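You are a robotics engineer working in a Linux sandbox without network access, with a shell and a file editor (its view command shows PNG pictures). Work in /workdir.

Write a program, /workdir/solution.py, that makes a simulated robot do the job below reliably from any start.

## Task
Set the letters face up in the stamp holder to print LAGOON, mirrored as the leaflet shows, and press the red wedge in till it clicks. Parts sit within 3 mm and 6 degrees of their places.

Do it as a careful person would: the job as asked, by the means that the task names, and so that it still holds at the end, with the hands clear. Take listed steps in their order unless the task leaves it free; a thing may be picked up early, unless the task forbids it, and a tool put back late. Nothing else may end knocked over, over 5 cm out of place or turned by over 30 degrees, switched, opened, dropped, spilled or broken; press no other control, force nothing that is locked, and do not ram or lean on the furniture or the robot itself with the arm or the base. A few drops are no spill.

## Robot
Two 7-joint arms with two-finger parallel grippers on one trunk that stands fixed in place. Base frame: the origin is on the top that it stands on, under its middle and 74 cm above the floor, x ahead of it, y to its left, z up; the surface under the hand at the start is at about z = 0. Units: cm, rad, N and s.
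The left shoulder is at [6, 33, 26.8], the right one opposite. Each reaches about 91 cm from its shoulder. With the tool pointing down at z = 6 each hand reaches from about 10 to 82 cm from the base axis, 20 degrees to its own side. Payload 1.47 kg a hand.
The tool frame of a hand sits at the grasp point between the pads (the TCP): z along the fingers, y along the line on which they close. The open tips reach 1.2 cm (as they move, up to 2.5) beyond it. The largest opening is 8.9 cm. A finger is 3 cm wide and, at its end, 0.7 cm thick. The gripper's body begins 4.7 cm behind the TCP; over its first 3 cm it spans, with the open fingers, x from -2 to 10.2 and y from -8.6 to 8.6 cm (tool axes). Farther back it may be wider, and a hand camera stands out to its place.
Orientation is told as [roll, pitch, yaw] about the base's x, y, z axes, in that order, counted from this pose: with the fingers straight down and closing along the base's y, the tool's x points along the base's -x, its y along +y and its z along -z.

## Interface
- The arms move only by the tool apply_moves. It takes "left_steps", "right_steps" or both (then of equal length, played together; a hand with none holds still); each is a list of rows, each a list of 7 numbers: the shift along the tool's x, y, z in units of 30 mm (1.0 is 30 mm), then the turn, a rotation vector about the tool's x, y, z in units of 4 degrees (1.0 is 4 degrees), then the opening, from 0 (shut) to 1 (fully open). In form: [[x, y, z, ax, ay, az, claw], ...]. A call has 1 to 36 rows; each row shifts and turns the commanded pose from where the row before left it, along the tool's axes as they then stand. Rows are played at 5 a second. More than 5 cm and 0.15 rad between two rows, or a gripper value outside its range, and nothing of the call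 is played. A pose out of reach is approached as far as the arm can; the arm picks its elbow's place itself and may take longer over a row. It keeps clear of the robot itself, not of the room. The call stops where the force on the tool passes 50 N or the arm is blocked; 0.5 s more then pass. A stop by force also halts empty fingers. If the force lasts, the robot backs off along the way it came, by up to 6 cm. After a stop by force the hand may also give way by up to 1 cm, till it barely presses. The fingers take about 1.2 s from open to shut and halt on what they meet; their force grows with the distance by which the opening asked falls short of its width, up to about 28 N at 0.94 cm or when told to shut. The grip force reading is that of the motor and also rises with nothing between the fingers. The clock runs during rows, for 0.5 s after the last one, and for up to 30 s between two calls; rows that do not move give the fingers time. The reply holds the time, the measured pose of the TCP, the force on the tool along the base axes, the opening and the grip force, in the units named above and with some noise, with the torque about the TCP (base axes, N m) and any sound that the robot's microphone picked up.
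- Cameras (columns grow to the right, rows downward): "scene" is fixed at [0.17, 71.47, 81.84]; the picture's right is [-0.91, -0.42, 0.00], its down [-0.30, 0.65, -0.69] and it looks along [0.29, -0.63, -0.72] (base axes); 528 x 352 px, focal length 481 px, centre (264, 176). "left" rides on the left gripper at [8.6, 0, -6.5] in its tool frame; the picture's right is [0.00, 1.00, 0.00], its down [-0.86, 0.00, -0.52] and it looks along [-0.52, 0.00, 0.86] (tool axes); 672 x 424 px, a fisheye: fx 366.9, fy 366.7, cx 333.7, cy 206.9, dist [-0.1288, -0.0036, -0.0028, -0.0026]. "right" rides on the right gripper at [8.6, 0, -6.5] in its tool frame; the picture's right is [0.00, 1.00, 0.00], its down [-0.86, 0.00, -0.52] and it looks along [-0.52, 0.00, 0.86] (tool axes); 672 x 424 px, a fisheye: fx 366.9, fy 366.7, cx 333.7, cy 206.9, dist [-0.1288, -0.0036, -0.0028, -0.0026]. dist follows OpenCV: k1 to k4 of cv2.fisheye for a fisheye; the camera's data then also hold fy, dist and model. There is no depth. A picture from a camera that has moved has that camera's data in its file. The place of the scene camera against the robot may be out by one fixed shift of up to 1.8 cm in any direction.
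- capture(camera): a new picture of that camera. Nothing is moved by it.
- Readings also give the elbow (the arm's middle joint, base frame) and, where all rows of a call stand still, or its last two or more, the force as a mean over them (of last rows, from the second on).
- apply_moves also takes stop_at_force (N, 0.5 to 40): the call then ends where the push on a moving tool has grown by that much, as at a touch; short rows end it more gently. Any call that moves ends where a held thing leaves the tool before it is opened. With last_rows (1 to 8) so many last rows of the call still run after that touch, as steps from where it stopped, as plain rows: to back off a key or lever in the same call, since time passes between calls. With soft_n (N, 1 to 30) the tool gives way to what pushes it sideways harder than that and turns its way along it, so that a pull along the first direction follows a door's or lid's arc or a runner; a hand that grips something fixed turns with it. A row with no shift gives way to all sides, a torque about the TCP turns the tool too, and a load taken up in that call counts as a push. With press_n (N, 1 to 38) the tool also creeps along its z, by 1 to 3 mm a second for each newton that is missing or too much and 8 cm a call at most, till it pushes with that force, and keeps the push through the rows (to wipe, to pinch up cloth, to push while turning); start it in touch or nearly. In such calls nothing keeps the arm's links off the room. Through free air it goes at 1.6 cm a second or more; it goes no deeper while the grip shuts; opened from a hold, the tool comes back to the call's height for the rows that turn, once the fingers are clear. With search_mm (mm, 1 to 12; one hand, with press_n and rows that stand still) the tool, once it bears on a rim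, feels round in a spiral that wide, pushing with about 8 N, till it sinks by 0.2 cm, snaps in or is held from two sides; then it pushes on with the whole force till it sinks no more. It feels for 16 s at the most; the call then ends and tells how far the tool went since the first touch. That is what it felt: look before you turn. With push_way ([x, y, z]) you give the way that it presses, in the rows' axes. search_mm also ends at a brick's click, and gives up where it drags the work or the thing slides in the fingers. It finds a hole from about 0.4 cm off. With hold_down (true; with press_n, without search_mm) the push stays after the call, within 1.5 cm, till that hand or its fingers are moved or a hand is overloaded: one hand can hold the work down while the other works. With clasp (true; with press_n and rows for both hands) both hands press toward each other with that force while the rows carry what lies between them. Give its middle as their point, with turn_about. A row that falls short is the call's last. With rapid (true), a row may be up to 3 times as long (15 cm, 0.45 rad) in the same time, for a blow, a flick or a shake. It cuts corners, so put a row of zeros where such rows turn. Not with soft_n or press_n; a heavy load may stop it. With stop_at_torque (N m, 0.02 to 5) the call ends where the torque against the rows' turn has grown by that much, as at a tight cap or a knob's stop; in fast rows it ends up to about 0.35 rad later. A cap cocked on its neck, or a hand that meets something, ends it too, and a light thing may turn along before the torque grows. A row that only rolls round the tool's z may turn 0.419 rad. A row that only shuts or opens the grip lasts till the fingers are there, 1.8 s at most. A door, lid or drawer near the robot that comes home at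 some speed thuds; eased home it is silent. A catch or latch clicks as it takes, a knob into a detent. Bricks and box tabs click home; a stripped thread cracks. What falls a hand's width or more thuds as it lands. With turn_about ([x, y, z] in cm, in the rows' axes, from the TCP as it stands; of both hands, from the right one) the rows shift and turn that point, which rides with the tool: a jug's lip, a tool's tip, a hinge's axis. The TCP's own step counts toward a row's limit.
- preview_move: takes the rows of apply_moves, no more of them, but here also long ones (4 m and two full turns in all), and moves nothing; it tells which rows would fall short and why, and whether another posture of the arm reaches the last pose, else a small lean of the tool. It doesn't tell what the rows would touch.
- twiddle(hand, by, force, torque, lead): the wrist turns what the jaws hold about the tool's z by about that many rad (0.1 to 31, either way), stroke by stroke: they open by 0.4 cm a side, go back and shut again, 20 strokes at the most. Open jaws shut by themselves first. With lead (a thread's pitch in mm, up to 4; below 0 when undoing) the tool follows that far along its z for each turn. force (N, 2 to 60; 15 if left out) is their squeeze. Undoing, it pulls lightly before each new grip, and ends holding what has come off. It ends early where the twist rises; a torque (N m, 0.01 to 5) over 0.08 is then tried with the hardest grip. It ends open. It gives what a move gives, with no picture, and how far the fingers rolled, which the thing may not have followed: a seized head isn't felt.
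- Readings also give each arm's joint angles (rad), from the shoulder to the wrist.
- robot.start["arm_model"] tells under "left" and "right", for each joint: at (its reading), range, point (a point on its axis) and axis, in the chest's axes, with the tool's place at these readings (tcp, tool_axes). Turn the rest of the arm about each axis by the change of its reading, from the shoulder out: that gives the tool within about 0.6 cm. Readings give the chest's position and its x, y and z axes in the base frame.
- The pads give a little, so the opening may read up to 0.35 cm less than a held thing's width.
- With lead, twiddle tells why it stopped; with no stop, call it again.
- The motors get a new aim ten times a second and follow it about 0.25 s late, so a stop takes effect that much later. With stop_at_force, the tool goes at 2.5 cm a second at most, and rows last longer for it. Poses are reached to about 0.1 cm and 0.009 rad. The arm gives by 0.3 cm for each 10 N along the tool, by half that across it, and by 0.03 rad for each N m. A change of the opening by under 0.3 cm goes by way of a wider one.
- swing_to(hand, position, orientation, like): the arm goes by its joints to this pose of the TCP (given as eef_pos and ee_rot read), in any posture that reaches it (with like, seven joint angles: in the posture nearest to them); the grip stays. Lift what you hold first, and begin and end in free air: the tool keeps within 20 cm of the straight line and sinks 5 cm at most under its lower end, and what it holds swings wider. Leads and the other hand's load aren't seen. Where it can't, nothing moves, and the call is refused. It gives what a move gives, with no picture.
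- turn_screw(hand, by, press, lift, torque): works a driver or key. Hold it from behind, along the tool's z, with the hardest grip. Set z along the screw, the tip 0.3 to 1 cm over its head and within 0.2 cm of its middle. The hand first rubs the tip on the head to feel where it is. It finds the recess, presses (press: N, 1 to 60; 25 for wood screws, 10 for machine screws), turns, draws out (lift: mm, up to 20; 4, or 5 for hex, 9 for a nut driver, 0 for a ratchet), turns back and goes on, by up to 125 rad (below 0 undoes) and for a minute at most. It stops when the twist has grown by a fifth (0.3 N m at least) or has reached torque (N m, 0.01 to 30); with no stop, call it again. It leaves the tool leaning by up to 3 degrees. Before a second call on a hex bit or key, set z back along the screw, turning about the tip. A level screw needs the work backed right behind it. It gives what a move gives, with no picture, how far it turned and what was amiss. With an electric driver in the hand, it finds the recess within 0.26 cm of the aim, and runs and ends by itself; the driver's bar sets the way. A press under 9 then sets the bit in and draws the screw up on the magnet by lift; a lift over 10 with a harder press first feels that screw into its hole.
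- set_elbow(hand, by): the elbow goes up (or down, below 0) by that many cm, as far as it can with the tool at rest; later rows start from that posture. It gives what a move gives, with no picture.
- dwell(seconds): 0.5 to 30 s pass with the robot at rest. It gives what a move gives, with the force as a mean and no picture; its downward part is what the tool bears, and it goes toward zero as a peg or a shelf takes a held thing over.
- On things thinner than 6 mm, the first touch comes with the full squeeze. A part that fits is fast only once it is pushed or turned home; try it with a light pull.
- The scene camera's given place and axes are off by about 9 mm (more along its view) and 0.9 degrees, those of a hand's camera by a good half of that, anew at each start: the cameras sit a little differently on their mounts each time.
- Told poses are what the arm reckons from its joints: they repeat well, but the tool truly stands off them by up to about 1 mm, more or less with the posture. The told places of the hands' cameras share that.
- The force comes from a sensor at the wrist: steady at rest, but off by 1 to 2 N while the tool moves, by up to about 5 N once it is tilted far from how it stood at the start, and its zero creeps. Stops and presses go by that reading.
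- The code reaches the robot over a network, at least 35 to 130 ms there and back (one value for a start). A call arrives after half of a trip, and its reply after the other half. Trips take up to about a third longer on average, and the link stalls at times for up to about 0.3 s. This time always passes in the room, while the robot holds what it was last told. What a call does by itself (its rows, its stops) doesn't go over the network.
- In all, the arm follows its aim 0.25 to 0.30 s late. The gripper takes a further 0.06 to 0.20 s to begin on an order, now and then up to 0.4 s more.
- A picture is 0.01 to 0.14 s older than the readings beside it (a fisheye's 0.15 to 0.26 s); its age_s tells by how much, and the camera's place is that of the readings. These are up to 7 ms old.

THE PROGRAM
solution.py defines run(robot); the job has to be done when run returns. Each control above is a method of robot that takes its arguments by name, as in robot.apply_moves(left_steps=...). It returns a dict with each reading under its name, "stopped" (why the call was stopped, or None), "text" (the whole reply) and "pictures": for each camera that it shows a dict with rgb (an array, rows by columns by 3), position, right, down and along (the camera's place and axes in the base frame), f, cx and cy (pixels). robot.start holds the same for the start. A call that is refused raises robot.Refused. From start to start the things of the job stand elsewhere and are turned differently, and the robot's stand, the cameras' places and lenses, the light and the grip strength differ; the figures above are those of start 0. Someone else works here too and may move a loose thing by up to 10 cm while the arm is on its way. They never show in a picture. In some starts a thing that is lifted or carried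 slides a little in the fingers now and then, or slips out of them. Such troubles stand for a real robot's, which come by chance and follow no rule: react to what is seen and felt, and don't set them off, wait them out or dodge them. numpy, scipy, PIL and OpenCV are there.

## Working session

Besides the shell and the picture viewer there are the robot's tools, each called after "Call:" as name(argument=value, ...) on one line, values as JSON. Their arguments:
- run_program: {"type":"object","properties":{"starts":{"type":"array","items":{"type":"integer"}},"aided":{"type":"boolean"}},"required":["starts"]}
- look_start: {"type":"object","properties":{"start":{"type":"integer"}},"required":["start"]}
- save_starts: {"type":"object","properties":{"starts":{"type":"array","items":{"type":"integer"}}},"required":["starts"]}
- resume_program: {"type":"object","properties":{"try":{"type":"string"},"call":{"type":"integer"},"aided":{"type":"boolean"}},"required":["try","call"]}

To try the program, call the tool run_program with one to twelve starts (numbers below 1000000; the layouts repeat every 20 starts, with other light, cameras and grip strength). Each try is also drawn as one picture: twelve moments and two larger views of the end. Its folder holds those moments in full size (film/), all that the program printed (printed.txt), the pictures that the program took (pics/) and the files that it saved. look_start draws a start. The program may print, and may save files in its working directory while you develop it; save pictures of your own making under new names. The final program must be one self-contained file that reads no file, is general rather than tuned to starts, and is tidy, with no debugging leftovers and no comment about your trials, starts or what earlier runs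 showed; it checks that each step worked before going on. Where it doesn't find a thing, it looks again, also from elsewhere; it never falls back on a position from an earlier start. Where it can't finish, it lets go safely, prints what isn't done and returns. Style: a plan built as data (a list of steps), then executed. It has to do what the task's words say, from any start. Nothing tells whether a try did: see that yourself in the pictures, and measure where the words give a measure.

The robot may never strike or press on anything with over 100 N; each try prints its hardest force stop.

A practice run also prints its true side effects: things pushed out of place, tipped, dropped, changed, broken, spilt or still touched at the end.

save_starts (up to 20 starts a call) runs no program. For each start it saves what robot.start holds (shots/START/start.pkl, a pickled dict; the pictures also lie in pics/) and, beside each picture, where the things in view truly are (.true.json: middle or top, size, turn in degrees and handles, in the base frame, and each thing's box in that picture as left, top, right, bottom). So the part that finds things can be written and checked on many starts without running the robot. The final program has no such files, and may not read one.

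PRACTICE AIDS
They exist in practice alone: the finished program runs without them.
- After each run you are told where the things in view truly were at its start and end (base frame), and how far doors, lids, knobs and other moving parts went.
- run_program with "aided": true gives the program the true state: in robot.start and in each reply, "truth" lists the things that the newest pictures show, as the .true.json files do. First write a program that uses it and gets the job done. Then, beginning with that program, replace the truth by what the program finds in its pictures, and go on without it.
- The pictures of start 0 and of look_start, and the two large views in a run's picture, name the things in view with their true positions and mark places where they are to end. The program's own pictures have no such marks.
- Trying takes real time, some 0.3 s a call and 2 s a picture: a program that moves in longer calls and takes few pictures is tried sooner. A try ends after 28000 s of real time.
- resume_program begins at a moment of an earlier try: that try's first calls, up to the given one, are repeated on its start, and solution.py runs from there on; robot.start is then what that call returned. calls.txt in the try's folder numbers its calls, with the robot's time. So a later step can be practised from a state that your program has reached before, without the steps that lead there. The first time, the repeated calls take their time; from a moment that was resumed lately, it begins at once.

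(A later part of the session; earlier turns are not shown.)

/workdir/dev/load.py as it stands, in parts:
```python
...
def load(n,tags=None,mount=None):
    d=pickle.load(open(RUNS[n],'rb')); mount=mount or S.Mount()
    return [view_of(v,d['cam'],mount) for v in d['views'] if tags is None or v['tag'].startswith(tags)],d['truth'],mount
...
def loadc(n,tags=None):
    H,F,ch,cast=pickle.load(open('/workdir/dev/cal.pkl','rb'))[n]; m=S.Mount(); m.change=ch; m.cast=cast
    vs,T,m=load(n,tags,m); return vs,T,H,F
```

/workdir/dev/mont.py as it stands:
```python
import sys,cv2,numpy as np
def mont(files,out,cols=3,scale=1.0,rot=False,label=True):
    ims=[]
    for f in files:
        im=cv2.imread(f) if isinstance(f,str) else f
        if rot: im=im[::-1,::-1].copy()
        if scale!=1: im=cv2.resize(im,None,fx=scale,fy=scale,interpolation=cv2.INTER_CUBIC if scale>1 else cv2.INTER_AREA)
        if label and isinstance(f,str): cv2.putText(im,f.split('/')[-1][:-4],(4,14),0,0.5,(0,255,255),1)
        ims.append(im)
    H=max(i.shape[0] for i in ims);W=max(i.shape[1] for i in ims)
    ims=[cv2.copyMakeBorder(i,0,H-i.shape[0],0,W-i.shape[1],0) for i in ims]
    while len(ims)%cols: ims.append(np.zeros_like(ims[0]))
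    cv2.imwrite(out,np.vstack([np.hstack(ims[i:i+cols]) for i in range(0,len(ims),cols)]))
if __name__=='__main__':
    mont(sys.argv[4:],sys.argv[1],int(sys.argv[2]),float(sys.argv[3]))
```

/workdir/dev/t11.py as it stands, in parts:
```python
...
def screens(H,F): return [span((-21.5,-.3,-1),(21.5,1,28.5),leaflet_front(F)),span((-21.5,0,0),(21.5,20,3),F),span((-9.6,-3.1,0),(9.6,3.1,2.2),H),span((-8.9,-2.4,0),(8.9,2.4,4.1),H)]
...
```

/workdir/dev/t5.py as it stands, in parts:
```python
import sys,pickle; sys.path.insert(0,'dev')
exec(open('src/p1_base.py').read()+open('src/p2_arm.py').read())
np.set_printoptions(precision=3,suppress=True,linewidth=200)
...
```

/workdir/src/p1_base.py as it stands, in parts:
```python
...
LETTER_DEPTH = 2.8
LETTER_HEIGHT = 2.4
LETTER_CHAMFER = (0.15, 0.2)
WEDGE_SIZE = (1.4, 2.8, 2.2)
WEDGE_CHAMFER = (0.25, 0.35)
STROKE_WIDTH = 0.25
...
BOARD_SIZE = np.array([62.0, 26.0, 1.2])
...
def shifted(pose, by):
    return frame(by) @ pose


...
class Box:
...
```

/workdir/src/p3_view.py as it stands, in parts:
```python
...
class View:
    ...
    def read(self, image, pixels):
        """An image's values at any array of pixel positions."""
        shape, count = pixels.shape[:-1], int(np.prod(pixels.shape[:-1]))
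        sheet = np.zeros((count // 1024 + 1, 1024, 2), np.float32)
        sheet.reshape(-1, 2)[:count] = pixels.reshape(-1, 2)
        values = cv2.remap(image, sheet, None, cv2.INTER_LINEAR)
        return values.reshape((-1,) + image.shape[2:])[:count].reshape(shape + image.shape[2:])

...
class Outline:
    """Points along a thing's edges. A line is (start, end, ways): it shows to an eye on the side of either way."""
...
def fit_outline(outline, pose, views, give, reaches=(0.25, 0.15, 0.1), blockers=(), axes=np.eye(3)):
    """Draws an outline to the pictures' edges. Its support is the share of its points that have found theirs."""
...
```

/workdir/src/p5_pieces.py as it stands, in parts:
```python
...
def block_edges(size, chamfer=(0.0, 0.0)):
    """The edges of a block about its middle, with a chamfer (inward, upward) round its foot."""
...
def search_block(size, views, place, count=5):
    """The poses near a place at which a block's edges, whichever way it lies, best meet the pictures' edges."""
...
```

```bash
cd /workdir; cat src/p5_pieces.py; cat dev/load.py; cat dev/e5.py; cat dev/t12.py
```

```text
# ------------------------------------------------------------------ the pieces

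def block_edges(size, chamfer=(0.0, 0.0)):
    """The edges of a block about its middle, with a chamfer (inward, upward) round its foot."""
    half, (inward, upward), edges = np.array(size) / 2, chamfer, []
    head, knee, foot = half, half * [1, 1, -1] + upward * Z, half * [1, 1, -1] - inward * (X + Y)
    for sign, (out, along) in itertools.product((-1, 1), ((X, Y), (Y, X))):
        slope = sign * out * upward - inward * Z if upward else -Z
        rings = [(head, [sign * out, Z]), (knee, [sign * out, slope])] + [(foot, [slope, -Z])] * bool(upward)
        for corner, ways in rings:
            middle, run = corner * (sign * out + Z), (corner - 0.12) * along
            edges.append((middle - run, middle + run, ways))
    for x, y in itertools.product((-1, 1), repeat=2):
        edges.append((head * [x, y, 1] - 0.12 * Z, knee * [x, y, 1], [x * X, y * Y]))
        if upward:
            edges.append((knee * [x, y, 1], foot * [x, y, 1], [x * upward * X - inward * Z, y * upward * Y - inward * Z]))
    return edges


class Shape:
    """What one kind of piece looks like."""

    def __init__(self, kind):
        self.kind = kind
        if kind == WEDGE:
            self.size = np.array(WEDGE_SIZE)
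            self.outline = Outline(block_edges(self.size, WEDGE_CHAMFER), step=0.22)
            return
        self.size = np.array([LETTER_WIDTHS[kind], LETTER_DEPTH, LETTER_HEIGHT])
        self.face = (LETTER_HEIGHT / 2 + 0.04) * Z
        paths = [np.c_[np.array(path) * [self.size[0] / 2 - 0.36, 1.01], np.zeros(len(path))] + self.face
                 for path in STROKES[kind]]
        self.strokes = [(a, b, [Z]) for path in paths for a, b in zip(path, path[1:])]
        self.outline = Outline(block_edges(self.size, LETTER_CHAMFER), self.strokes, step=0.25)

    @lru_cache
    def pattern(self, step, margin):
        """The face with a margin round it, in two layers: lightness and pinkness."""
        points = sheet_points(frame(self.face), *(self.size[:2] / 2 + margin), step)
        ink = np.min([np.linalg.norm(points - a - np.clip((points - a) @ (b - a) / ((b - a) @ (b - a)), 0, 1)[..., None] * (b - a),
                                     axis=-1) for a, b, _ in self.strokes], 0)
        plate = np.clip(0.5 + (self.size[:2] / 2 - 0.02 - np.abs(points[..., :2])).min(-1) / 0.15, 0, 1)
        ink = np.clip(0.5 + (STROKE_WIDTH / 2 + 0.02 - ink) / 0.15, 0, 1)
        return np.float32(np.dstack([0.3 * plate - 1.2 * ink, 0.8 * plate - 0.2 * ink]))


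SHAPES = {kind: Shape(kind) for kind in [*LETTER_WIDTHS, WEDGE]}
CUBE_TURNS = Rotation.create_group("O").as_matrix()


@dataclass(eq=False)
class Piece:
    """A piece and its pose. Unless it is sure, its kind and its face's side are a guess."""
    kind: str
    pose: np.ndarray
    sure: bool = True

    @property
    def size(self):
        return SHAPES[self.kind].size

    @property
    def centre(self):
        return self.pose[:3, 3]

    @property
    def box(self):
        return Box(self.pose, self.size)

    @property
    def upright(self):
        return self.pose[2, 2] > np.cos(np.radians(6))


def pinkness(tone):
    return tone[..., 1] - 0.75 * tone[..., 2]


def masked_blur(image, mask, sigma):
    def blur(layers):
        small = cv2.resize(np.float32(layers), None, fx=0.25, fy=0.25, interpolation=cv2.INTER_AREA)
        return cv2.resize(cv2.GaussianBlur(small, (0, 0), sigma / 4), mask.shape[::-1])
    return blur(image * mask[..., None]) / (blur(mask)[..., None] + 1e-4)


def odd_places(views, holder, screens, step=0.25):
    """Places where something of a piece's size differs from the board and the table, the most marked first."""
    level = BOARD_SIZE[2]
    local, sheet = (sheet_points(shifted(pose, level * Z), 50, 30, step) for pose in (np.eye(4), holder))
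    outside = (np.abs(local[..., :2]) - BOARD_SIZE[:2] / 2).max(-1)
    on_board, board = outside < 0, Box(shifted(holder, level / 2 * Z), BOARD_SIZE)
    total = weight = 0
    for view in views:
        tone, height = view.tones_at(sheet), view.eye[2]
        below = view.eye + (sheet - view.eye) * height / (height - level)
        seen = view.shows(sheet, screens) & np.where(on_board, outside < -0.25, board.distance(below) > 0.3) & (np.abs(outside) > 0.25)
        warm = (tone[..., 1] + tone[..., 2] > 0.2) & (tone[..., 0] > 3.3)
        odd = np.zeros(seen.shape, np.float32)
        for _ in range(2):
            grounds = [masked_blur(tone, seen & warm & side & (odd < 0.7), 2.5 / step) for side in (on_board, ~on_board)]
            change = tone - np.where(on_board[..., None], *grounds)
            change = np.maximum(change / [0.25, 0.09, 0.22], change * [-1, 0, 0])
            odd = np.float32(np.minimum(np.linalg.norm(change, axis=-1), 1) * warm)
        lifted = np.where(on_board[..., None], view.eye + (sheet - view.eye) * (height - level) / (height - level - 1.4), sheet)
        cells = (carry(inverse(holder), lifted)[..., :2] - local[0, 0, :2]) / step
        trust = view.read(np.float32(seen), cells) * np.maximum(view.scale(sheet) * unit(view.eye - sheet)[..., 2] - 4, 0) ** 2
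        total, weight = total + trust * view.read(odd, cells) ** 2, weight + trust
    total, weight = (cv2.GaussianBlur(np.float32(layer), (0, 0), 0.6 / step) for layer in (total, weight))
    marks = cv2.GaussianBlur(total / (weight + 2), (0, 0), 0.5 / step)
    peaks = (marks == cv2.dilate(marks, np.ones((11, 11), np.uint8))) & (marks > 0.3)
    order = np.argsort(-marks[peaks])
    return list(zip(sheet[peaks][order] * [1, 1, 0] + 1.9 * Z, marks[peaks][order]))


def best_views(views, point, count, way=Z, blockers=()):
    """The pictures that show a patch at a point, facing that way, at the largest size."""
    patch = point + 1.2 * CORNERS
    worth = [view.scale(point) * (unit(view.eye - point) @ way) * view.shows(patch).all() * view.shows(point[None], blockers)[0]
             for view in views]
    return [views[i] for i in np.argsort(worth)[::-1][:count] if worth[i] > max(2.5, 0.5 * max(worth))]


def is_red(views, point):
    return np.mean([np.mean(view.tones_at(point + grid(*[(-0.6, 0, 0.6)] * 3))[:, 1] > 0.55) for view in views]) > 0.35


def likeness(kind, pose, views, blockers=()):
    """How well the face of a letter at this pose shows that letter: 1 at best, 0 where it doesn't show."""
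    shape, step, scores, weights = SHAPES[kind], 0.08, [0.0], [4.0]
    face = pose @ frame(shape.face)
    pattern = shape.pattern(step, -0.08)[..., 0].copy()
    points = sheet_points(face, *((np.array(pattern.shape[::-1]) - 1) / 2 + 2) * step, step)
    for view in views:
        size = view.scale(face[:3, 3]) * (unit(view.eye - face[:3, 3]) @ face[:3, 2])
        if size > 2.5 and view.shows(points[::4, ::4], blockers).mean() > 0.8:
            scores.append(cv2.matchTemplate(view.tones_at(points)[..., 0].copy(), pattern, cv2.TM_CCOEFF_NORMED).max())
            weights.append(size ** 3)
    return float(np.average(scores, weights=weights))


def read_upright(views, place, floors, kinds=LETTER_WIDTHS, blockers=()):
    """The letter that stands face up near a place on one of these floors, or None."""
    views, step, found = best_views(views, place, 3, Z, blockers), 0.1, []
    weights = [view.scale(place) ** 2 for view in views]
    for floor, yaw in itertools.product(floors if views else (), np.radians(np.arange(0, 360, 7.5))):
        sheet = flat(place[0], place[1], yaw, floor + LETTER_HEIGHT + 0.04)
        points = sheet_points(sheet, 3.0, 3.0, step)
        picture = np.float32(np.average([view.tones_at(points) @ [[1, 0], [0, 3], [0, -2.25]] for view in views], 0, weights))
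        for kind in kinds:
            scores = cv2.matchTemplate(picture, SHAPES[kind].pattern(step, 0.3), cv2.TM_CCOEFF_NORMED)
            _, top, _, cell = cv2.minMaxLoc(scores)
            offset = (np.array(cell) - (np.array(scores.shape[::-1]) - 1) / 2) * step
            found.append((top, kind, sheet @ frame(np.r_[offset, 0] - SHAPES[kind].face)))
    top, kind, pose = max(found, key=lambda match: match[0], default=(0, None, None))
    if top < 0.55:
        return None
    pose = fit_outline(SHAPES[kind].outline, pose, views, LEVEL, (0.15, 0.1), blockers).pose
    piece = name_letter(pose, views, blockers)
    return piece if piece.sure and piece.upright else None


def name_letter(pose, views, blockers=()):
    """The letter whose face is at this pose's, turned as it reads best."""
    poses = [pose @ frame(axes=turn(quarter * np.pi / 2 * Z)) for quarter in range(4)]
    score, kind, quarter = max((likeness(kind, pose, views, blockers), kind, quarter)
                               for kind in LETTER_WIDTHS for quarter, pose in enumerate(poses))
    piece = Piece(kind, poses[quarter], score > 0.62)
    piece.score = score
    return piece


def block_turns():
    """Every way in which a block can lie, at steps of about 12 degrees, those on a side among them."""
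    ups = [unit(np.array([np.cos(a) * np.cos(e), np.sin(a) * np.cos(e), np.sin(e)]))
           for e in np.radians(np.linspace(-90, 90, 15)) for a in np.radians(np.linspace(0, 90, 1 + round(7 * np.cos(e))))]
    tips = [Rotation.align_vectors([Z], [up])[0].as_matrix() for up in ups]
    return np.array([turn(yaw * Z) @ tip for tip in tips for yaw in np.radians(np.arange(0, 360, 12))])


BLOCK_TURNS = block_turns()


def search_block(size, views, place, count=5):
    """The poses near a place at which a block's edges, whichever way it lies, best meet the pictures' edges."""
    step, half, reach = 0.14, 19, 16
    outline = Outline(block_edges(size), step=0.45)
    points, along, way, other_way = (part @ BLOCK_TURNS.swapaxes(1, 2)
                                     for part in (outline.points, outline.along, outline.way, outline.other_way))
    offsets, scores = grid(*[np.arange(-n, n + 1) * 0.2 for n in (7, 7, 6)]), 0
    for view in views:
        distance, sight = np.linalg.norm(view.eye - place), unit(view.eye - place)
        side = unit(np.cross(view.pose[:3, 1], sight))
        axes = np.c_[side, np.cross(sight, side), sight]
        fine = sheet_points(frame(place, axes), *[(half + reach) * step] * 2, step / 2)
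        tone = cv2.GaussianBlur(view.tones_at(fine) * np.float32([1, 2.5, 1.5]), (0, 0), 0.6)
        slope = np.gradient(tone, axis=1) + 1j * np.gradient(tone, axis=0)
        slope *= cv2.erode(np.uint8(view.shows(fine)), np.ones((3, 3), np.uint8))[..., None]
        grain = np.sum(slope ** 2, -1) / (cv2.GaussianBlur(np.sum(np.abs(slope) ** 2, -1), (0, 0), 2.0) + 0.02 ** 2)
        grain = np.stack([cv2.GaussianBlur(np.float32(part), (0, 0), 1.3)[::2, ::2] for part in (grain.real, grain.imag)])
        windows = sliding_window_view(grain, (2 * reach + 1,) * 2, (1, 2)).reshape(2 * (2 * half + 1) ** 2, -1)

        def flatten(spots):
            local = spots @ axes
            return local[..., :2] * (distance / (distance - local[..., 2:])) / step

        cells, run = flatten(points), (flatten(points + 0.01 * along) - flatten(points)) @ [100 * step, 100j * step]
        rays = unit(sight * distance - points)
        turns, shown = np.nonzero(np.maximum(np.sum(rays * way, -1), np.sum(rays * other_way, -1)) > 0.1)
        cells, run = np.clip(np.rint(cells[turns, shown]).astype(int) + half, 0, 2 * half) @ [1, 2 * half + 1], run[turns, shown]
        wanted = -run ** 2 / (np.abs(run) + 1e-9)
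        table = csr_matrix((np.float32(np.r_[wanted.real, wanted.imag]), (np.r_[turns, turns], np.r_[cells, cells + len(windows) // 2])),
                           (len(BLOCK_TURNS), len(windows)))
        shifts = np.clip(np.rint(flatten(offsets)).astype(int) + reach, 0, 2 * reach) @ [1, 2 * reach + 1]
        scores = scores + (table @ windows)[:, shifts] - np.float32(0.15 * np.bincount(turns, np.abs(run)))[:, None]
    poses, tops = frame(place + offsets[scores.argmax(1)], BLOCK_TURNS), scores.max(1)
    picked = []
    for pose in poses[np.argsort(-tops)[:60]]:
        if all(np.abs(np.sum(pose[:3, :3] * other[:3, :3], 0)).min() < 0.94 for other in picked):
            picked.append(pose)
    return picked[:count]


def face_evidence(block, views, blockers):
    """Above 0 where the pictures show pink at a block's +z side and that side's rim, below where they show wood."""
    half, pose = block.size / 2, block.pose
    spots = [((x * half[0], y * half[1], half[2]), Z) for x, y in grid((-0.85, 0, 0.85), (-0.88, 0.88))]
    spots += [(half * (out + Z + run * np.cross(out, Z)) - 0.06 * Z, out) for out in (X, -X, Y, -Y) for run in (-0.5, 0, 0.5)]
    points, ways = np.array(spots).swapaxes(0, 1)
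    points, ways, total = carry(pose, points), ways @ pose[:3, :3].T, 0.0
    for view in views:
        facing = np.maximum(np.sum(unit(view.eye - points) * ways, 1) - 0.15, 0) * view.shows(points, blockers) * (points[:, 2] > 0.4)
        total += facing @ np.clip(pinkness(view.tones_at(points)) - 0.02, -0.1, 0.1)
    return total


def settled(piece, views, floors, blockers):
    """A piece drawn to the pictures' edges, and laid level where it rests on a floor."""
    outline = SHAPES[piece.kind].outline
    fit = fit_outline(outline, piece.pose, views, LOOSE, (0.2, 0.12, 0.1), blockers)
    axis = np.abs(fit.pose[2, :3]).argmax()
    up = fit.pose[:3, axis] * np.sign(fit.pose[2, axis])
    rise = min((floor + piece.size[axis] / 2 - fit.pose[2, 3] for floor in floors), key=abs)
    if up[2] > np.cos(np.radians(7)) and abs(rise) < 0.35:
        fit = fit_outline(outline, moved(fit.pose, np.r_[rise * Z, np.cross(up, Z)]), views, LEVEL, (0.12, 0.1), blockers)
    return Piece(piece.kind, fit.pose, piece.sure), fit.support


def read_block(views, place, floors, blockers=()):
    """The piece near a place, however it lies, from pictures of several sides; None where there is none."""
    sizes = [WEDGE_SIZE] if is_red(views, place) else [(width, LETTER_DEPTH, LETTER_HEIGHT) for width in (1.8, 2.15, 2.5)]
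    fits = []
    for size in sizes:
        outline = Outline(block_edges(size), step=0.25)
        fits += [(fit_outline(outline, pose, views, LOOSE, (0.3, 0.2, 0.1), blockers), size) for pose in search_block(size, views, place)]
    fit, size = max(fits, key=lambda pair: pair[0].support)
    blocks = [Box(fit.pose @ frame(axes=axes), np.abs(axes.T @ size)) for axes in CUBE_TURNS]
    if size == WEDGE_SIZE:
        options = [Piece(WEDGE, block.pose) for block in blocks if np.allclose(block.size, size)]
    else:
        block = max(blocks, key=lambda block: face_evidence(block, views, blockers))
        pose = block.pose @ frame((block.size[2] - LETTER_HEIGHT) / 2 * Z)
        options = [name_letter(pose, views, blockers)]
        if not options[0].sure:
            options = [Piece(kind, pose @ frame(axes=turn(angle * Z)), False) for kind in sorted(set(WORD)) for angle in (0, np.pi / 2)]
    results = [settled(option, views, floors, blockers) for option in options]
    piece, support = max(results, key=lambda pair: pair[1])
    piece.info = (round(fit.support, 2), size[0], [round(r[1], 2) for r in results], round(getattr(options[0], 'score', 0), 2))
    return piece if support > 0.3 else None

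import sys,pickle,glob,types,os,time
import numpy as np, cv2
sys.path.insert(0,'/workdir/dev')
from mont import mont
S=types.ModuleType('S'); sys.modules['S']=S
for f in sorted(glob.glob('/workdir/src/p*.py')):
    exec(compile(open(f).read(),f,'exec'),S.__dict__)
np.set_printoptions(precision=3,suppress=True,linewidth=200)
RUNS={int(p.split('start')[1].split('/')[0]):p for p in sorted(glob.glob('/workdir/runs/01[0-2]_start*/data.pkl'))}
def view_of(v,cam,mount):
    T=v['told']; pic=dict(rgb=v['rgb'],position=T[:3,3],right=T[:3,0],down=T[:3,1],along=T[:3,2],**cam)
    w=S.View(pic,mount,v['tool'],v['gap']); w.tag=v['tag']; w.truth=v.get('truth'); w.q=v.get('q'); return w
def load(n,tags=None,mount=None):
    d=pickle.load(open(RUNS[n],'rb')); mount=mount or S.Mount()
    return [view_of(v,d['cam'],mount) for v in d['views'] if tags is None or v['tag'].startswith(tags)],d['truth'],mount
def bgr(im): return np.clip(im,0,255).astype(np.uint8)[...,::-1].copy()
def th(T,name): return [t for t in T if name in t['name']]
def pose_of(t): return S.flat(*t['centre'][:2],np.radians(t['yaw']))
def loadc(n,tags=None):
    H,F,ch,cast=pickle.load(open('/workdir/dev/cal.pkl','rb'))[n]; m=S.Mount(); m.change=ch; m.cast=cast
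    vs,T,m=load(n,tags,m); return vs,T,H,F


class Bench:
    def __init__(s): s.holder=None; s.boxes=[]; s.leaf=None
    def obstacles(s):
        if s.holder is None: return [span((-100,-200,-10),(200,200,0)),span((36,-200,0),(200,200,26.5))]
        return [span((-100,-200,-10),(200,200,0)),span((-31,-13,0),(31,13,1.2),s.holder),span((-9.4,-2.9,0),(9.4,2.9,4),s.holder),s.leaf]+s.boxes
    def screens(s): return [s.leaf] if s.leaf else []
class Spy:
    def __init__(s,r): s.r=r; s.truth=None
    def __getattr__(s,k): return getattr(s.r,k)
    def capture(s,**k):
        rep=s.r.capture(**k); s.truth=rep['truth']; return rep
def run(robot):
    import pickle,time
    robot=Spy(robot)
    B=Bench(); R=Hand(robot,'right',B); L=Hand(robot,'left',B); R.other=L; L.other=R
    data=[]; truth={}
    def keep(v,tag):
        if v is None: print('no view',tag); return
        data.append(dict(tag=tag,rgb=v.rgb.astype(np.uint8),told=v.told,tool=v.tool,gap=v.gap,q=R.q,truth=robot.truth))
    for h in (L,R):
        if h.pose[2,3]<33: print(h.line(shifted(h.aim,(33-h.pose[2,3])*Z),4.0))
    print('park',L.travel(frame((18,60,33),tool_axes(np.radians(-20) if L.q[6]*L.chain.sense<0 else np.radians(150)))),L.q)
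    print('over',R.travel(frame((30,-12,40),tool_axes(np.radians(0),np.radians(20)))),R.q)
    keep(R.picture(),'over')
    for t in robot.truth+robot.start['truth']: truth[t['name'],tuple(t['centre'])]=t
    T=list(truth.values())
    t=[t for t in T if t['name']=='stamp holder'][0]; B.holder=flat(*t['centre'][:2],np.radians(t['yaw']))
    t=[t for t in T if 'leaflet' in t['name']][0]; F=flat(*t['centre'][:2],np.radians(t['yaw']))@frame((0,-9.65,0),turn(-0.349*X))
    B.leaf=span((-21,0,0),(21,19,28.2),F)
    H=B.holder; t0=time.process_time()
    def boxes():
        P=[t for t in truth.values() if 'block' in t['name'] or 'wedge' in t['name']]
        B.boxes=[Box(flat(*t['centre'][:2],0,t['centre'][2]),np.array([3.4,3.4,3.0])) for t in P]; return P
    boxes()
    for yaw,side in ((np.pi/2,(0,-0.3,1)),(0,(-0.5,0,1)),(np.pi,(0.45,0,1)),(-np.pi/2,(0,0,1)),(-np.pi/2,(0,0.6,1))):
        keep(R.look(spot(H,(0,0,4)),H[:3,:3]@side,20,0.6,heading(H)+np.array([yaw])),'cal')
    for x,y in ((27,7),(27,-8),(0,-8),(0,7),(-27,7),(-27,-8)):
        keep(R.look(spot(H,(x,y,2)),Z,27),'survey')
        for t in robot.truth: truth.setdefault((t['name'],tuple(t['centre'])),t)
    P=boxes()
    def now(t):
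        near=[u for u in robot.truth if u['name']==t['name'] and np.linalg.norm(np.subtract(u['centre'],t['centre']))<10.5]
        return min(near,key=lambda u:np.linalg.norm(np.subtract(u['centre'],t['centre']))) if near else t
    for k,t in enumerate(P):
        odd=t['tilt']!=0
        if odd or 'wedge' in t['name'] or (k+int(abs(H[1,3])))%3==0:
            keep(R.look(np.array(t['centre'],float),Z,16,0.4),'top %d %s'%(k,t['name']))
            for a in ((45,135,225,315) if odd else (180,)):
                t=now(t)
                keep(R.look(np.array(t['centre'],float),(np.cos(np.radians(a)),np.sin(np.radians(a)),1.1),16,0.5),'side%d %d %s'%(a,k,t['name']))
    print('cpu',time.process_time()-t0)
    c=robot.start['pictures']['right']
    pickle.dump(dict(views=data,truth=list(truth.values()),cam={k:c[k] for k in ('f','fy','cx','cy','dist')}),open('data.pkl','wb'))
import sys; sys.path.insert(0,'/workdir/dev')
from t11 import *
def overlay(v,pc,label=''):
    p=v.pixels(pc.centre); im=cv2.resize(cv2.getRectSubPix(bgr(v.rgb),(110,110),tuple(map(float,p))),None,fx=3,fy=3,interpolation=cv2.INTER_CUBIC)
    px,al,sh=SHAPES[pc.kind].outline.project(v,pc.pose)
    for q in px[sh]: cv2.circle(im,tuple(np.int32((q-p+55)*3)),1,(255,255,0),-1)
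    cv2.putText(im,label,(4,16),0,.5,(0,255,255),1); return im
if __name__=='__main__':
  ims=[]; keep=[]; rng=np.random.default_rng(0)
  for n in RUNS:
    vs,T,H,F=loadc(n,('top','side')); groups={}; scr=screens(H,F)[:1]+[Box(shifted(H,.55*Z),BOARD_SIZE-.1)]
    for v in vs: groups.setdefault(v.tag.split(' ',1)[1],[]).append(v)
    for g,L in groups.items():
        name=g.split(' ',1)[1]
        if len(L)<3 and 'wedge' not in name: continue
        ts=[min((t for t in v.truth if t['name']==name),key=lambda t:(t['tilt']==0,np.linalg.norm(v.eye-t['centre']))) for v in L]
        t=ts[-1]; L=[v for v,u in zip(L,ts) if u['centre']==t['centre']]
        p=np.array([*t['centre'][:2],1.9])+rng.uniform(-.6,.6,3)*[1,1,0]; t0=time.time()
        pc=read_block(L,p,(0,1.2),scr)
        if pc is None: print(n,name,'NONE'); continue
        print(n,name,'tilt',t['tilt'],'yaw',t['yaw'],'views',len(L),'->',pc.kind,pc.sure,'tilt %.0f yaw %.0f'%(np.degrees(np.arccos(np.clip(pc.pose[2,2],-1,1))),np.degrees(heading(pc.pose))),(pc.centre-t['centre']).round(2),pc.info,'t%.1f'%(time.time()-t0))
        keep.append((n,[v.tag for v in L],pc.kind,pc.pose,pc.sure))
        if t['tilt']: ims+=[overlay(v,pc,'%d %s'%(n,pc.kind)) for v in (L[0],L[min(3,len(L)-1)])]
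  pickle.dump(keep,open('dev/fits.pkl','wb')); mont(ims,'m.png',6,1)
```

View /workdir/m.png

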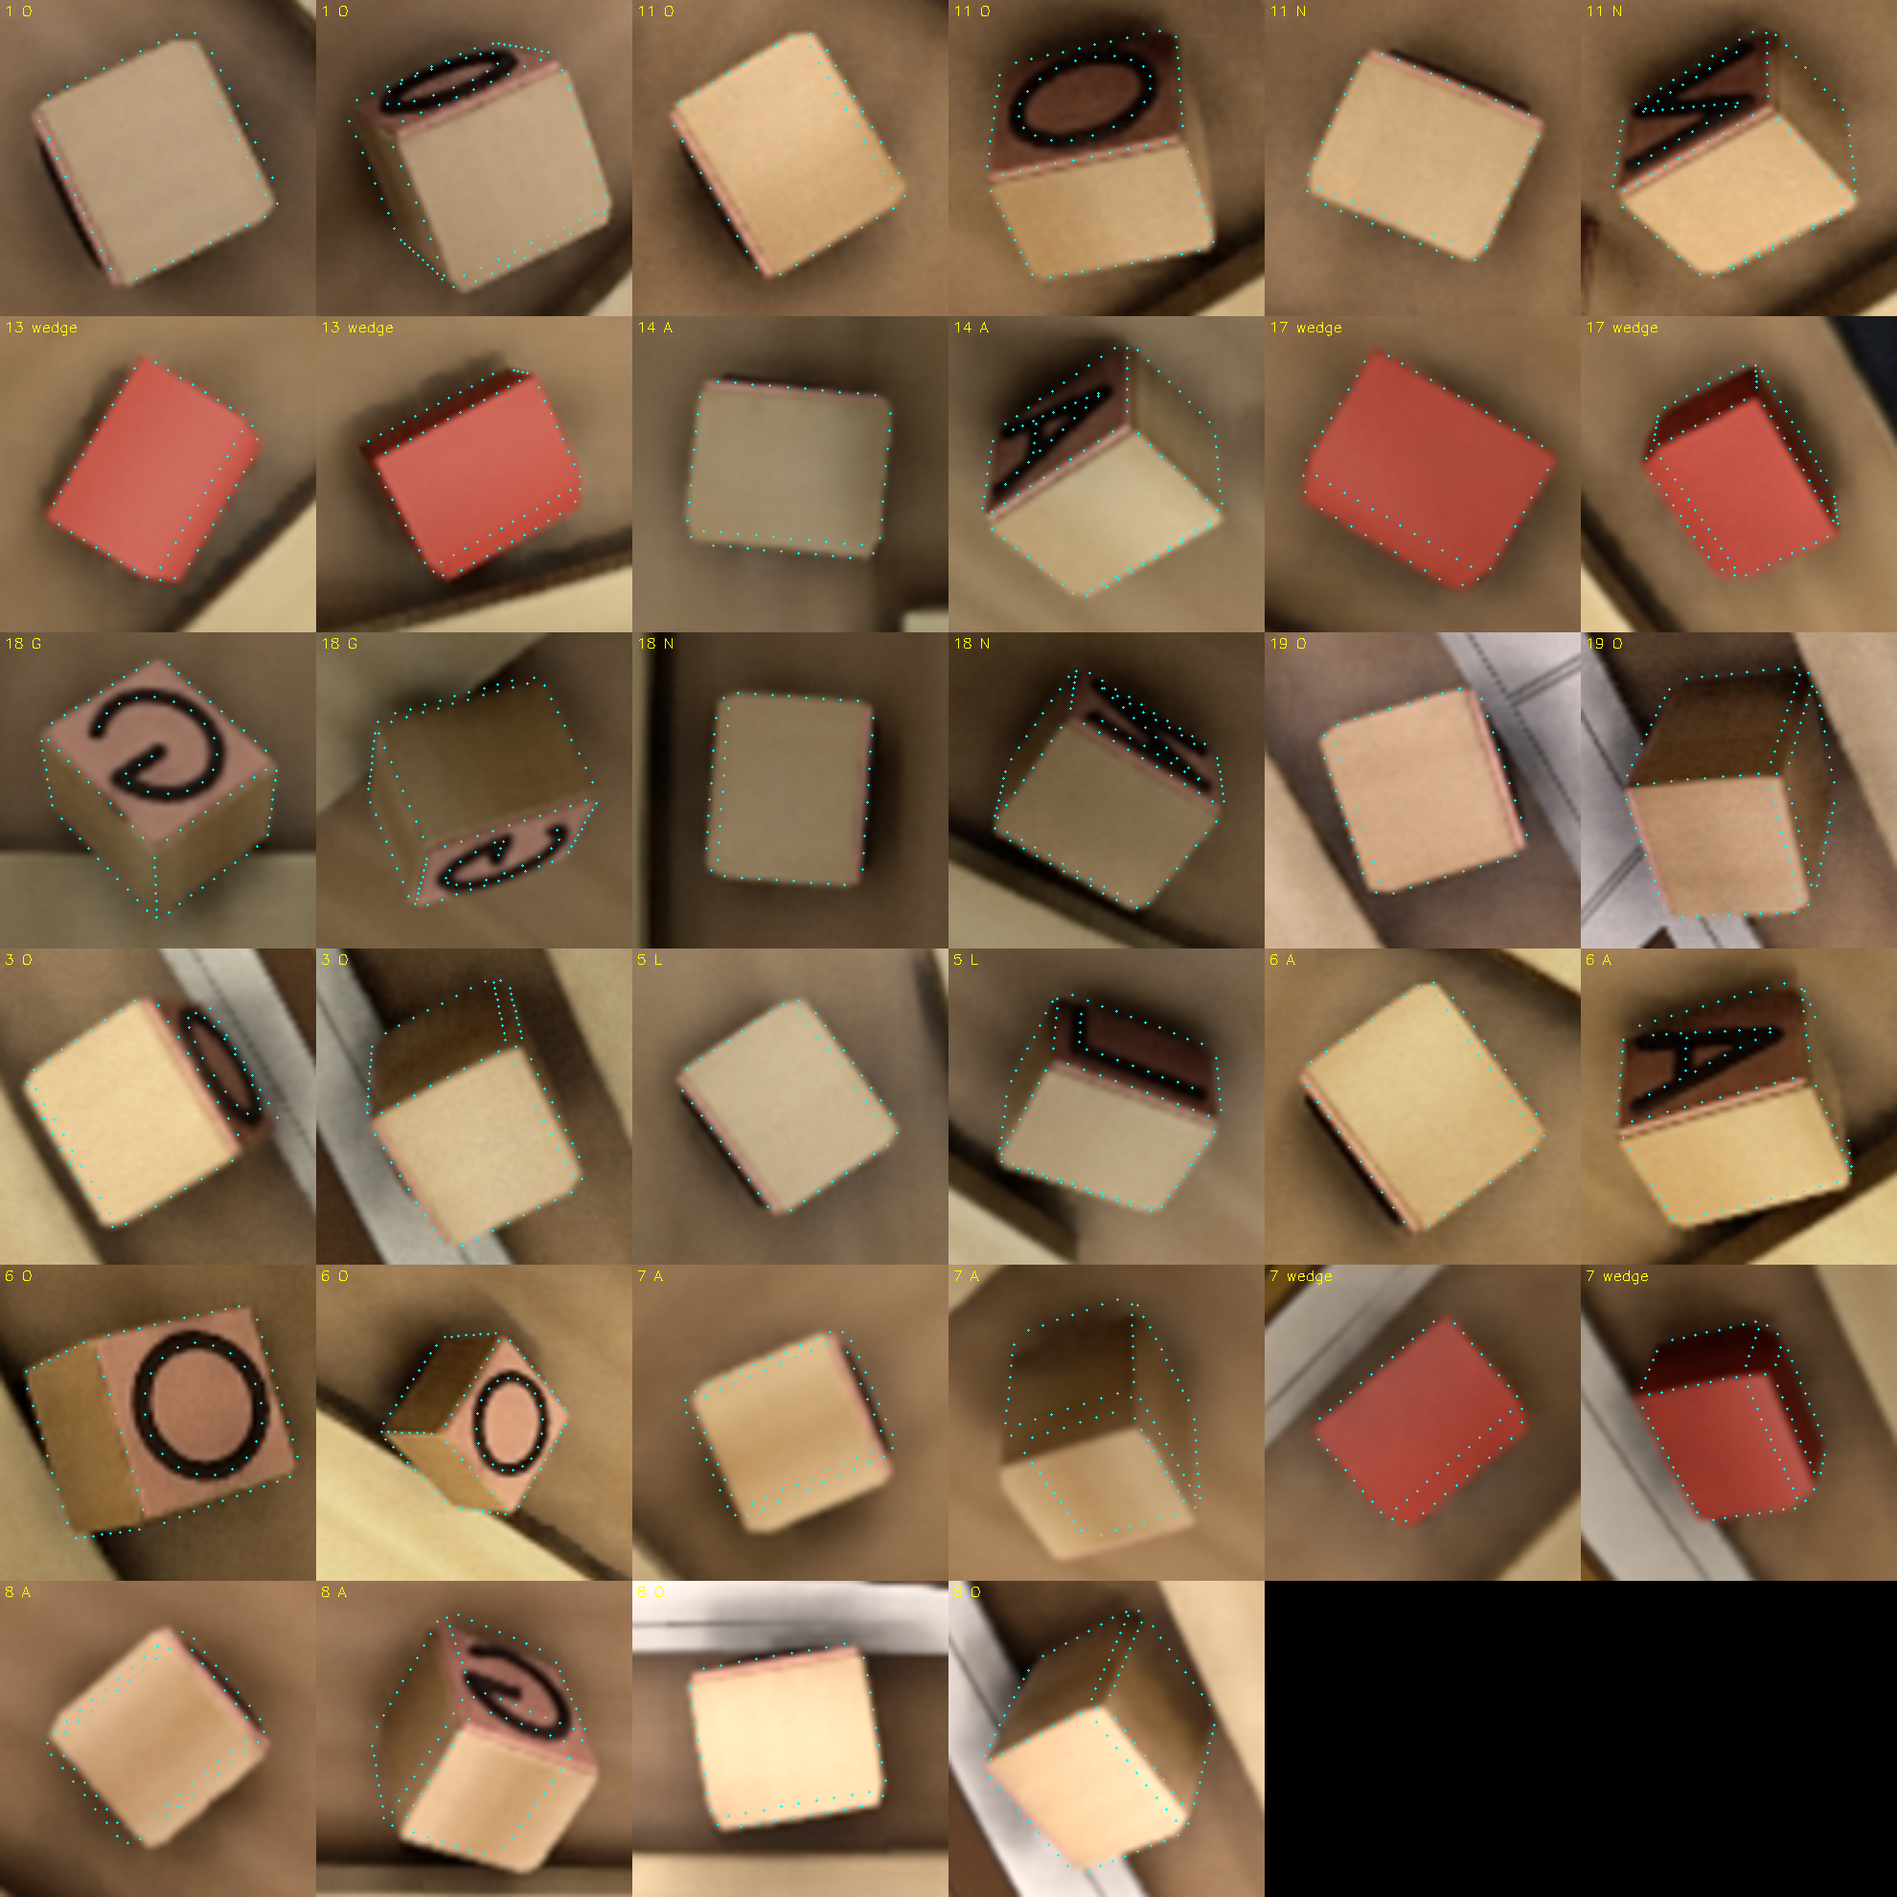

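View /workdir/start0/pics/000_scene.png

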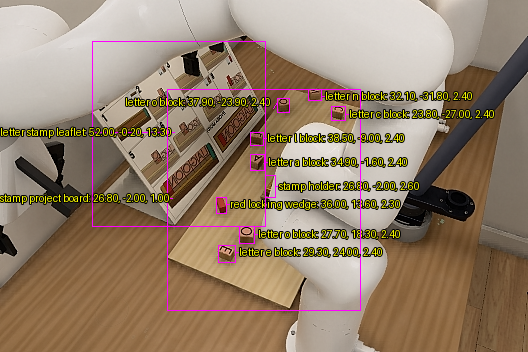

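```bash
cd /workdir; cat dev/t11.py; cat dev/e3.py; cat dev/mont.py; ls runs; ls runs/008_start12 runs/008_start12/pics; ls shots/3; python3 -c "
import json
print(json.dumps(json.load(open('shots/3/'+[f for f in __import__('os').listdir('shots/3') if 'true' in f][0])))[:1500])
" || ls -R shots/3
```

```text
import sys; sys.path.insert(0,'/workdir/dev')
from load import *
from S import *
def screens(H,F): return [span((-21.5,-.3,-1),(21.5,1,28.5),leaflet_front(F)),span((-21.5,0,0),(21.5,20,3),F),span((-9.6,-3.1,0),(9.6,3.1,2.2),H),span((-8.9,-2.4,0),(8.9,2.4,4.1),H)]
if __name__=='__main__':
  for n in RUNS:
    vs,T,H,F=loadc(n,('over','cal','survey')); t0=time.time()
    scr=screens(H,F); use=[v for v in vs if v.tag!='cal']
    P=[t for t in T if 'block' in t['name'] or 'wedge' in t['name']]; res=[]; fal=[]
    for p,val in odd_places(use,H,scr):
        if min(np.hypot(p[0]-6,abs(p[1])-33)-8,np.hypot(*p[:2])-8)<0: continue
        d=[np.linalg.norm(p[:2]-t['centre'][:2]) for t in P]; t=P[np.argmin(d)]
        red=is_red(best_views(use,p,3) or use,p)
        pc=read_upright(use,p,(0,1.2)) if not red else None
        s='%.2f'%val+(' red' if red else ' --' if pc is None else ' %s %.2f'%(pc.kind,pc.score))
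        if min(d)<1.6:
            if pc is not None:
                sym=180 if pc.kind in 'ON' else 360
                s+=' e%.2f %.1f %.0f'%(np.linalg.norm((pc.centre-t['centre'])[:2]),pc.centre[2]-t['centre'][2],wrapped(np.degrees(heading(pc.pose))-t['yaw'],sym))
                if pc.kind!=t['name'][7].upper() or t['tilt']: s+=' WRONG'
            else: s+=' %s%d d%.1f'%(t['name'][7],t['tilt'],min(d))
            res.append(s)
        else: fal.append(s+str(p[:2].round()))
    print(n,len(res),len(P),' | '.join(res),'\n   FALSE',' '.join(fal),'t%.1f'%(time.time()-t0))
def run(robot):
    L=A(robot,'left'); a=A(robot,'right')
    L.go([30,45,32])
    T=robot.start['truth']; H=np.array([t for t in T if t['name']=='stamp holder'][0]['centre'])
    items=[]
    for n in ['letter l','letter a','letter g','letter o','letter n','red lock']:
        items+=[t for t in T if t['name'].startswith(n)]
    y=H[1]-7.59
    K=Kin(robot.start,'right'); a.go([36,-30,25]); swing(a,K,[30,-20,22],0)
    for t in items:
        c=np.array(t['centre']); w=t['size'][0]; top=t['foot_top_z'][1]; hgt=t['size'][2]
        az=np.degrees(np.arctan2(c[1]+33,c[0]-6))
        opts=[(t['yaw']+k*180,-90 if k%2==0 else -270) for k in range(-3,3)]
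        opts=[o for o in opts if az-350<o[0]<az-10]
        if c[0]>H[0]+8: opts.sort(key=lambda o:-np.cos(np.radians(o[0])))
        else: opts.sort(key=lambda o:o[1])
        yaw,pyaw=opts[0]
        print('==',t['name'],yaw,pyaw)
        tipz=top-hgt+1.15
        swing(a,K,[min(c[0],40),c[1],14],yaw); a.go([c[0],c[1],9],claw=0.5,hold=2); a.cap()
        a.go([c[0],c[1],tipz+2.47],step=2)
        a.go(claw=0.0,hold=2,tag='shut'); a.cap()
        a.go([c[0],c[1],10]); a.go([min(c[0],40),c[1],14])
        off=0.35 if w>1.5 else 0.13
        swing(a,K,[H[0],y+w/2+off,14],pyaw)
        zs=3.2+1.15+2.47
        a.go([H[0],y+w/2+off,zs+1.3],hold=2,tag='hover'); a.cap()
        a.go([H[0],y+w/2+off,zs-0.3],step=0.15,stop_at_force=5,tag='down'); 
        if w>1.5:
            a.go(a.p+[0,0,0.1])
            a.go(a.p+[0,-0.8,0],step=0.08,stop_at_force=3,tag='slide')
            print('   nominal y',y+w/2)
        a.cap()
        a.go(claw=0.42,hold=1,tag='open')
        a.go([a.p[0],a.p[1],10],hold=1); r=a.cap()
        print([ (q['name'],q['centre'],q['yaw'],q['tilt'],q['foot_top_z']) for q in r['truth'] if abs(q['centre'][0]-H[0])<1 and abs(q['centre'][1]-H[1])<9])
        y+=w
        if w>1.5: a.go([a.p[0],a.p[1],14])
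    wy=a.p[1]
    swing(a,K,[H[0],wy+0.1,11],-180); a.go(claw=0.0)
    a.go([H[0],wy+0.1,5.4+2.43+0.8],hold=1)
    for f in (4,8,12,16,22,30):
        a.go([H[0],wy+0.1,5.4+2.43-1.0],step=0.08,stop_at_force=f,tag='press %d'%f)
        r=a.cap(); print([ (q['name'],q['centre'],q['yaw'],q['tilt'],q['foot_top_z']) for q in r['truth'] if q['name'].startswith('red')])
    a.go([H[0],H[1],14],claw=1.0,hold=2); a.cap()
import sys,cv2,numpy as np
def mont(files,out,cols=3,scale=1.0,rot=False,label=True):
    ims=[]
    for f in files:
        im=cv2.imread(f) if isinstance(f,str) else f
        if rot: im=im[::-1,::-1].copy()
        if scale!=1: im=cv2.resize(im,None,fx=scale,fy=scale,interpolation=cv2.INTER_CUBIC if scale>1 else cv2.INTER_AREA)
        if label and isinstance(f,str): cv2.putText(im,f.split('/')[-1][:-4],(4,14),0,0.5,(0,255,255),1)
        ims.append(im)
    H=max(i.shape[0] for i in ims);W=max(i.shape[1] for i in ims)
    ims=[cv2.copyMakeBorder(i,0,H-i.shape[0],0,W-i.shape[1],0) for i in ims]
    while len(ims)%cols: ims.append(np.zeros_like(ims[0]))
    cv2.imwrite(out,np.vstack([np.hstack(ims[i:i+cols]) for i in range(0,len(ims),cols)]))
if __name__=='__main__':
    mont(sys.argv[4:],sys.argv[1],int(sys.argv[2]),float(sys.argv[3]))
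002_start9
003_start3
004_start14
005_start12
006_start12
007_start12
008_start12
009_start9
010_start1
010_start11
010_start13
010_start14
010_start17
010_start18
010_start19
010_start3
010_start5
010_start6
010_start7
010_start8
runs/008_start12:
calls.txt
film
film.png
pics
printed.txt
solution.py

runs/008_start12/pics:
000_left.json
000_left.png
000_right.json
000_right.png
000_scene.json
000_scene.png
007_right.json
007_right.png
011_right.json
011_right.png
017_right.json
017_right.png
022_right.json
022_right.png
025_right.json
025_right.png
030_right.json
030_right.png
033_right.json
033_right.png
039_right.json
039_right.png
045_right.json
045_right.png
049_right.json
049_right.png
054_right.json
054_right.png
057_right.json
057_right.png
063_right.json
063_right.png
068_right.json
068_right.png
072_right.json
072_right.png
077_right.json
077_right.png
080_right.json
080_right.png
086_right.json
086_right.png
091_right.json
091_right.png
095_right.json
095_right.png
099_right.json
099_right.png
103_right.json
103_right.png
109_right.json
109_right.png
114_right.json
114_right.png
117_right.json
117_right.png
122_right.json
122_right.png
125_right.json
125_right.png
131_right.json
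131_right.png
135_right.json
135_right.png
139_right.json
139_right.png
143_right.json
143_right.png
147_right.json
147_right.png
152_right.json
152_right.png
154_right.json
154_right.png
157_right.json
157_right.png
163_right.json
163_right.png
165_right.json
165_right.png
167_right.json
167_right.png
170_right.json
170_right.png
172_right.json
172_right.png
174_right.json
174_right.png
176_right.json
176_right.png
pics
start.pkl
shots/3:
pics
start.pkl

shots/3/pics:
000_left.json
000_left.png
000_left.true.json
000_right.json
000_right.png
000_right.true.json
000_scene.json
000_scene.png
000_scene.true.jsonTraceback (most recent call last):
  File "<string>", line 3, in <module>
    print(json.dumps(json.load(open('shots/3/'+[f for f in __import__('os').listdir('shots/3') if 'true' in f][0])))[:1500])
                                               ~~~~~~~~~~~~~~~~~~~~~~~~~~~~~~~~~~~~~~~~~~~~~~~~~~~~~~~~~~~~~~~^^^
IndexError: list index out of range
```

```bash
cd /workdir; python3 - <<'E'
import re
p='src/p1_base.py'; s=open(p).read()
s=s.replace('LETTER_HEIGHT = 2.4','LETTER_HEIGHT = 2.35').replace('LETTER_CHAMFER = (0.15, 0.2)','LETTER_CHAMFER = (0.12, 0.25)').replace('WEDGE_CHAMFER = (0.25, 0.35)','WEDGE_CHAMFER = (0.22, 0.3)')
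open(p,'w').write(s)
E
cat > dev/t14.py <<'E'
import sys; sys.path.insert(0,'/workdir/dev')
from t12 import *
rng=np.random.default_rng(0); ims=[]
for n in (7,8):
    vs,T,H,F=loadc(n,('top','side')); groups={}; scr=screens(H,F)[:1]+[Box(shifted(H,.55*Z),BOARD_SIZE-.1)]
    for v in vs: groups.setdefault(v.tag.split(' ',1)[1],[]).append(v)
    for g,L in groups.items():
        name=g.split(' ',1)[1]
        if len(L)<3 or 'g block' not in name: continue
        t=[t for t in L[-1].truth if t['name']==name][0]; print(t)
        p=np.array([*t['centre'][:2],1.9])
        for w in (1.8,2.05,2.4,2.6):
            size=(w,2.8,2.35); outline=Outline(block_edges(size),step=.25)
            for pose in search_block(size,L,p):
                f=fit_outline(outline,pose,L,LOOSE,(.3,.2,.1),scr); print(w,round(f.support,2),f.pose[2,:3].round(2),(f.pose[:3,3]-t['centre']).round(2))
E
python3 dev/t14.py
```

```text
{'name': 'letter g block', 'centre': [37.1, 22.3, 1.4], 'size': [2.4, 2.8, 2.5], 'yaw': -22.0, 'tilt': 90, 'foot_top_z': [0.0, 2.8]}
1.8 0.55 [-0.01  1.    0.01] [-0.25 -0.2  -0.03]
1.8 0.45 [ 1.   -0.05 -0.02] [ 0.05 -0.21  0.52]
1.8 0.51 [1.   0.07 0.02] [ 0.08 -0.38  0.44]
1.8 0.48 [0.08 1.   0.  ] [ 0.06 -0.18  0.01]
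1.8 0.39 [0.03 0.04 1.  ] [-0.22 -0.04  0.13]
2.05 0.6 [-0.01  1.    0.  ] [-0.05 -0.36  0.01]
2.05 0.59 [0. 1. 0.] [ 0.01 -0.33 -0.1 ]
2.05 0.52 [ 1.   -0.08 -0.02] [-0.12 -0.21  0.29]
2.05 0.52 [1.   0.02 0.05] [ 0.15 -0.16  0.34]
2.05 0.38 [0.03 0.06 1.  ] [-0.12 -0.41  0.07]
2.4 0.77 [ 0.  1. -0.] [-0.   -0.31 -0.01]
2.4 0.68 [-0.  1.  0.] [-0.01 -0.32 -0.02]
2.4 0.51 [1.   0.05 0.02] [ 0.1  -0.41  0.13]
2.4 0.52 [1.   0.02 0.04] [ 0.15 -0.16  0.16]
2.4 0.49 [ 0.03  0.08 -1.  ] [ 0.05 -0.39  0.13]
2.6 0.55 [-0.01  1.    0.  ] [ 0.03 -0.34 -0.01]
2.6 0.45 [ 0.    1.   -0.01] [ 0.01 -0.23 -0.05]
2.6 0.56 [ 1.    0.   -0.01] [ 0.18 -0.39  0.07]
2.6 0.53 [ 1.    0.03 -0.02] [-0.15 -0.53  0.12]
2.6 0.41 [-0.05  0.01  1.  ] [ 0.05 -0.09  0.15]
{'name': 'letter g block', 'centre': [15.2, 12.2, 1.4], 'size': [2.4, 2.8, 2.5], 'yaw': 72.0, 'tilt': 90, 'foot_top_z': [0.0, 2.8]}
1.8 0.49 [ 1.   -0.02 -0.01] [-0.23  0.05  0.5 ]
1.8 0.48 [ 1.   -0.03 -0.01] [-0.16 -0.17  0.45]
1.8 0.52 [-0.01  1.    0.01] [-0.17 -0.25 -0.03]
1.8 0.52 [ 0.04  1.   -0.  ] [-0.25  0.04  0.09]
1.8 0.42 [ 0.88  0.48 -0.  ] [ 0.25 -0.24 -0.13]
2.05 0.63 [-0.    1.   -0.01] [-0.03 -0.04  0.07]
2.05 0.46 [ 1.   -0.06 -0.01] [-0.18  0.03  0.38]
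2.05 0.57 [ 0.    1.   -0.02] [-0.15 -0.16  0.  ]
2.05 0.44 [ 1.   -0.03 -0.02] [-0.04 -0.    0.25]
2.05 0.41 [ 0.22 -0.02  0.98] [ 0.16 -0.02  0.54]
2.4 0.69 [-0.    1.    0.01] [-0.06 -0.03  0.02]
2.4 0.63 [-0.03  1.   -0.01] [-0.05 -0.05 -0.  ]
2.4 0.54 [ 0.03 -0.02 -1.  ] [ 0.16 -0.15  0.28]
2.4 0.55 [ 1.    0.03 -0.04] [ 0.15 -0.17  0.22]
2.4 0.48 [ 1. -0.  0.] [-0.17 -0.2   0.17]
2.6 0.55 [ 1.   -0.02  0.02] [ 0.14 -0.14  0.15]
2.6 0.52 [ 0.    1.   -0.02] [-0.02  0.03  0.  ]
2.6 0.55 [-0.02  1.    0.  ] [-0.22  0.03  0.  ]
2.6 0.53 [ 1.    0.01 -0.  ] [-0.17 -0.22  0.1 ]
2.6 0.46 [0.02 0.01 1.  ] [-0.33 -0.02  0.23]
```

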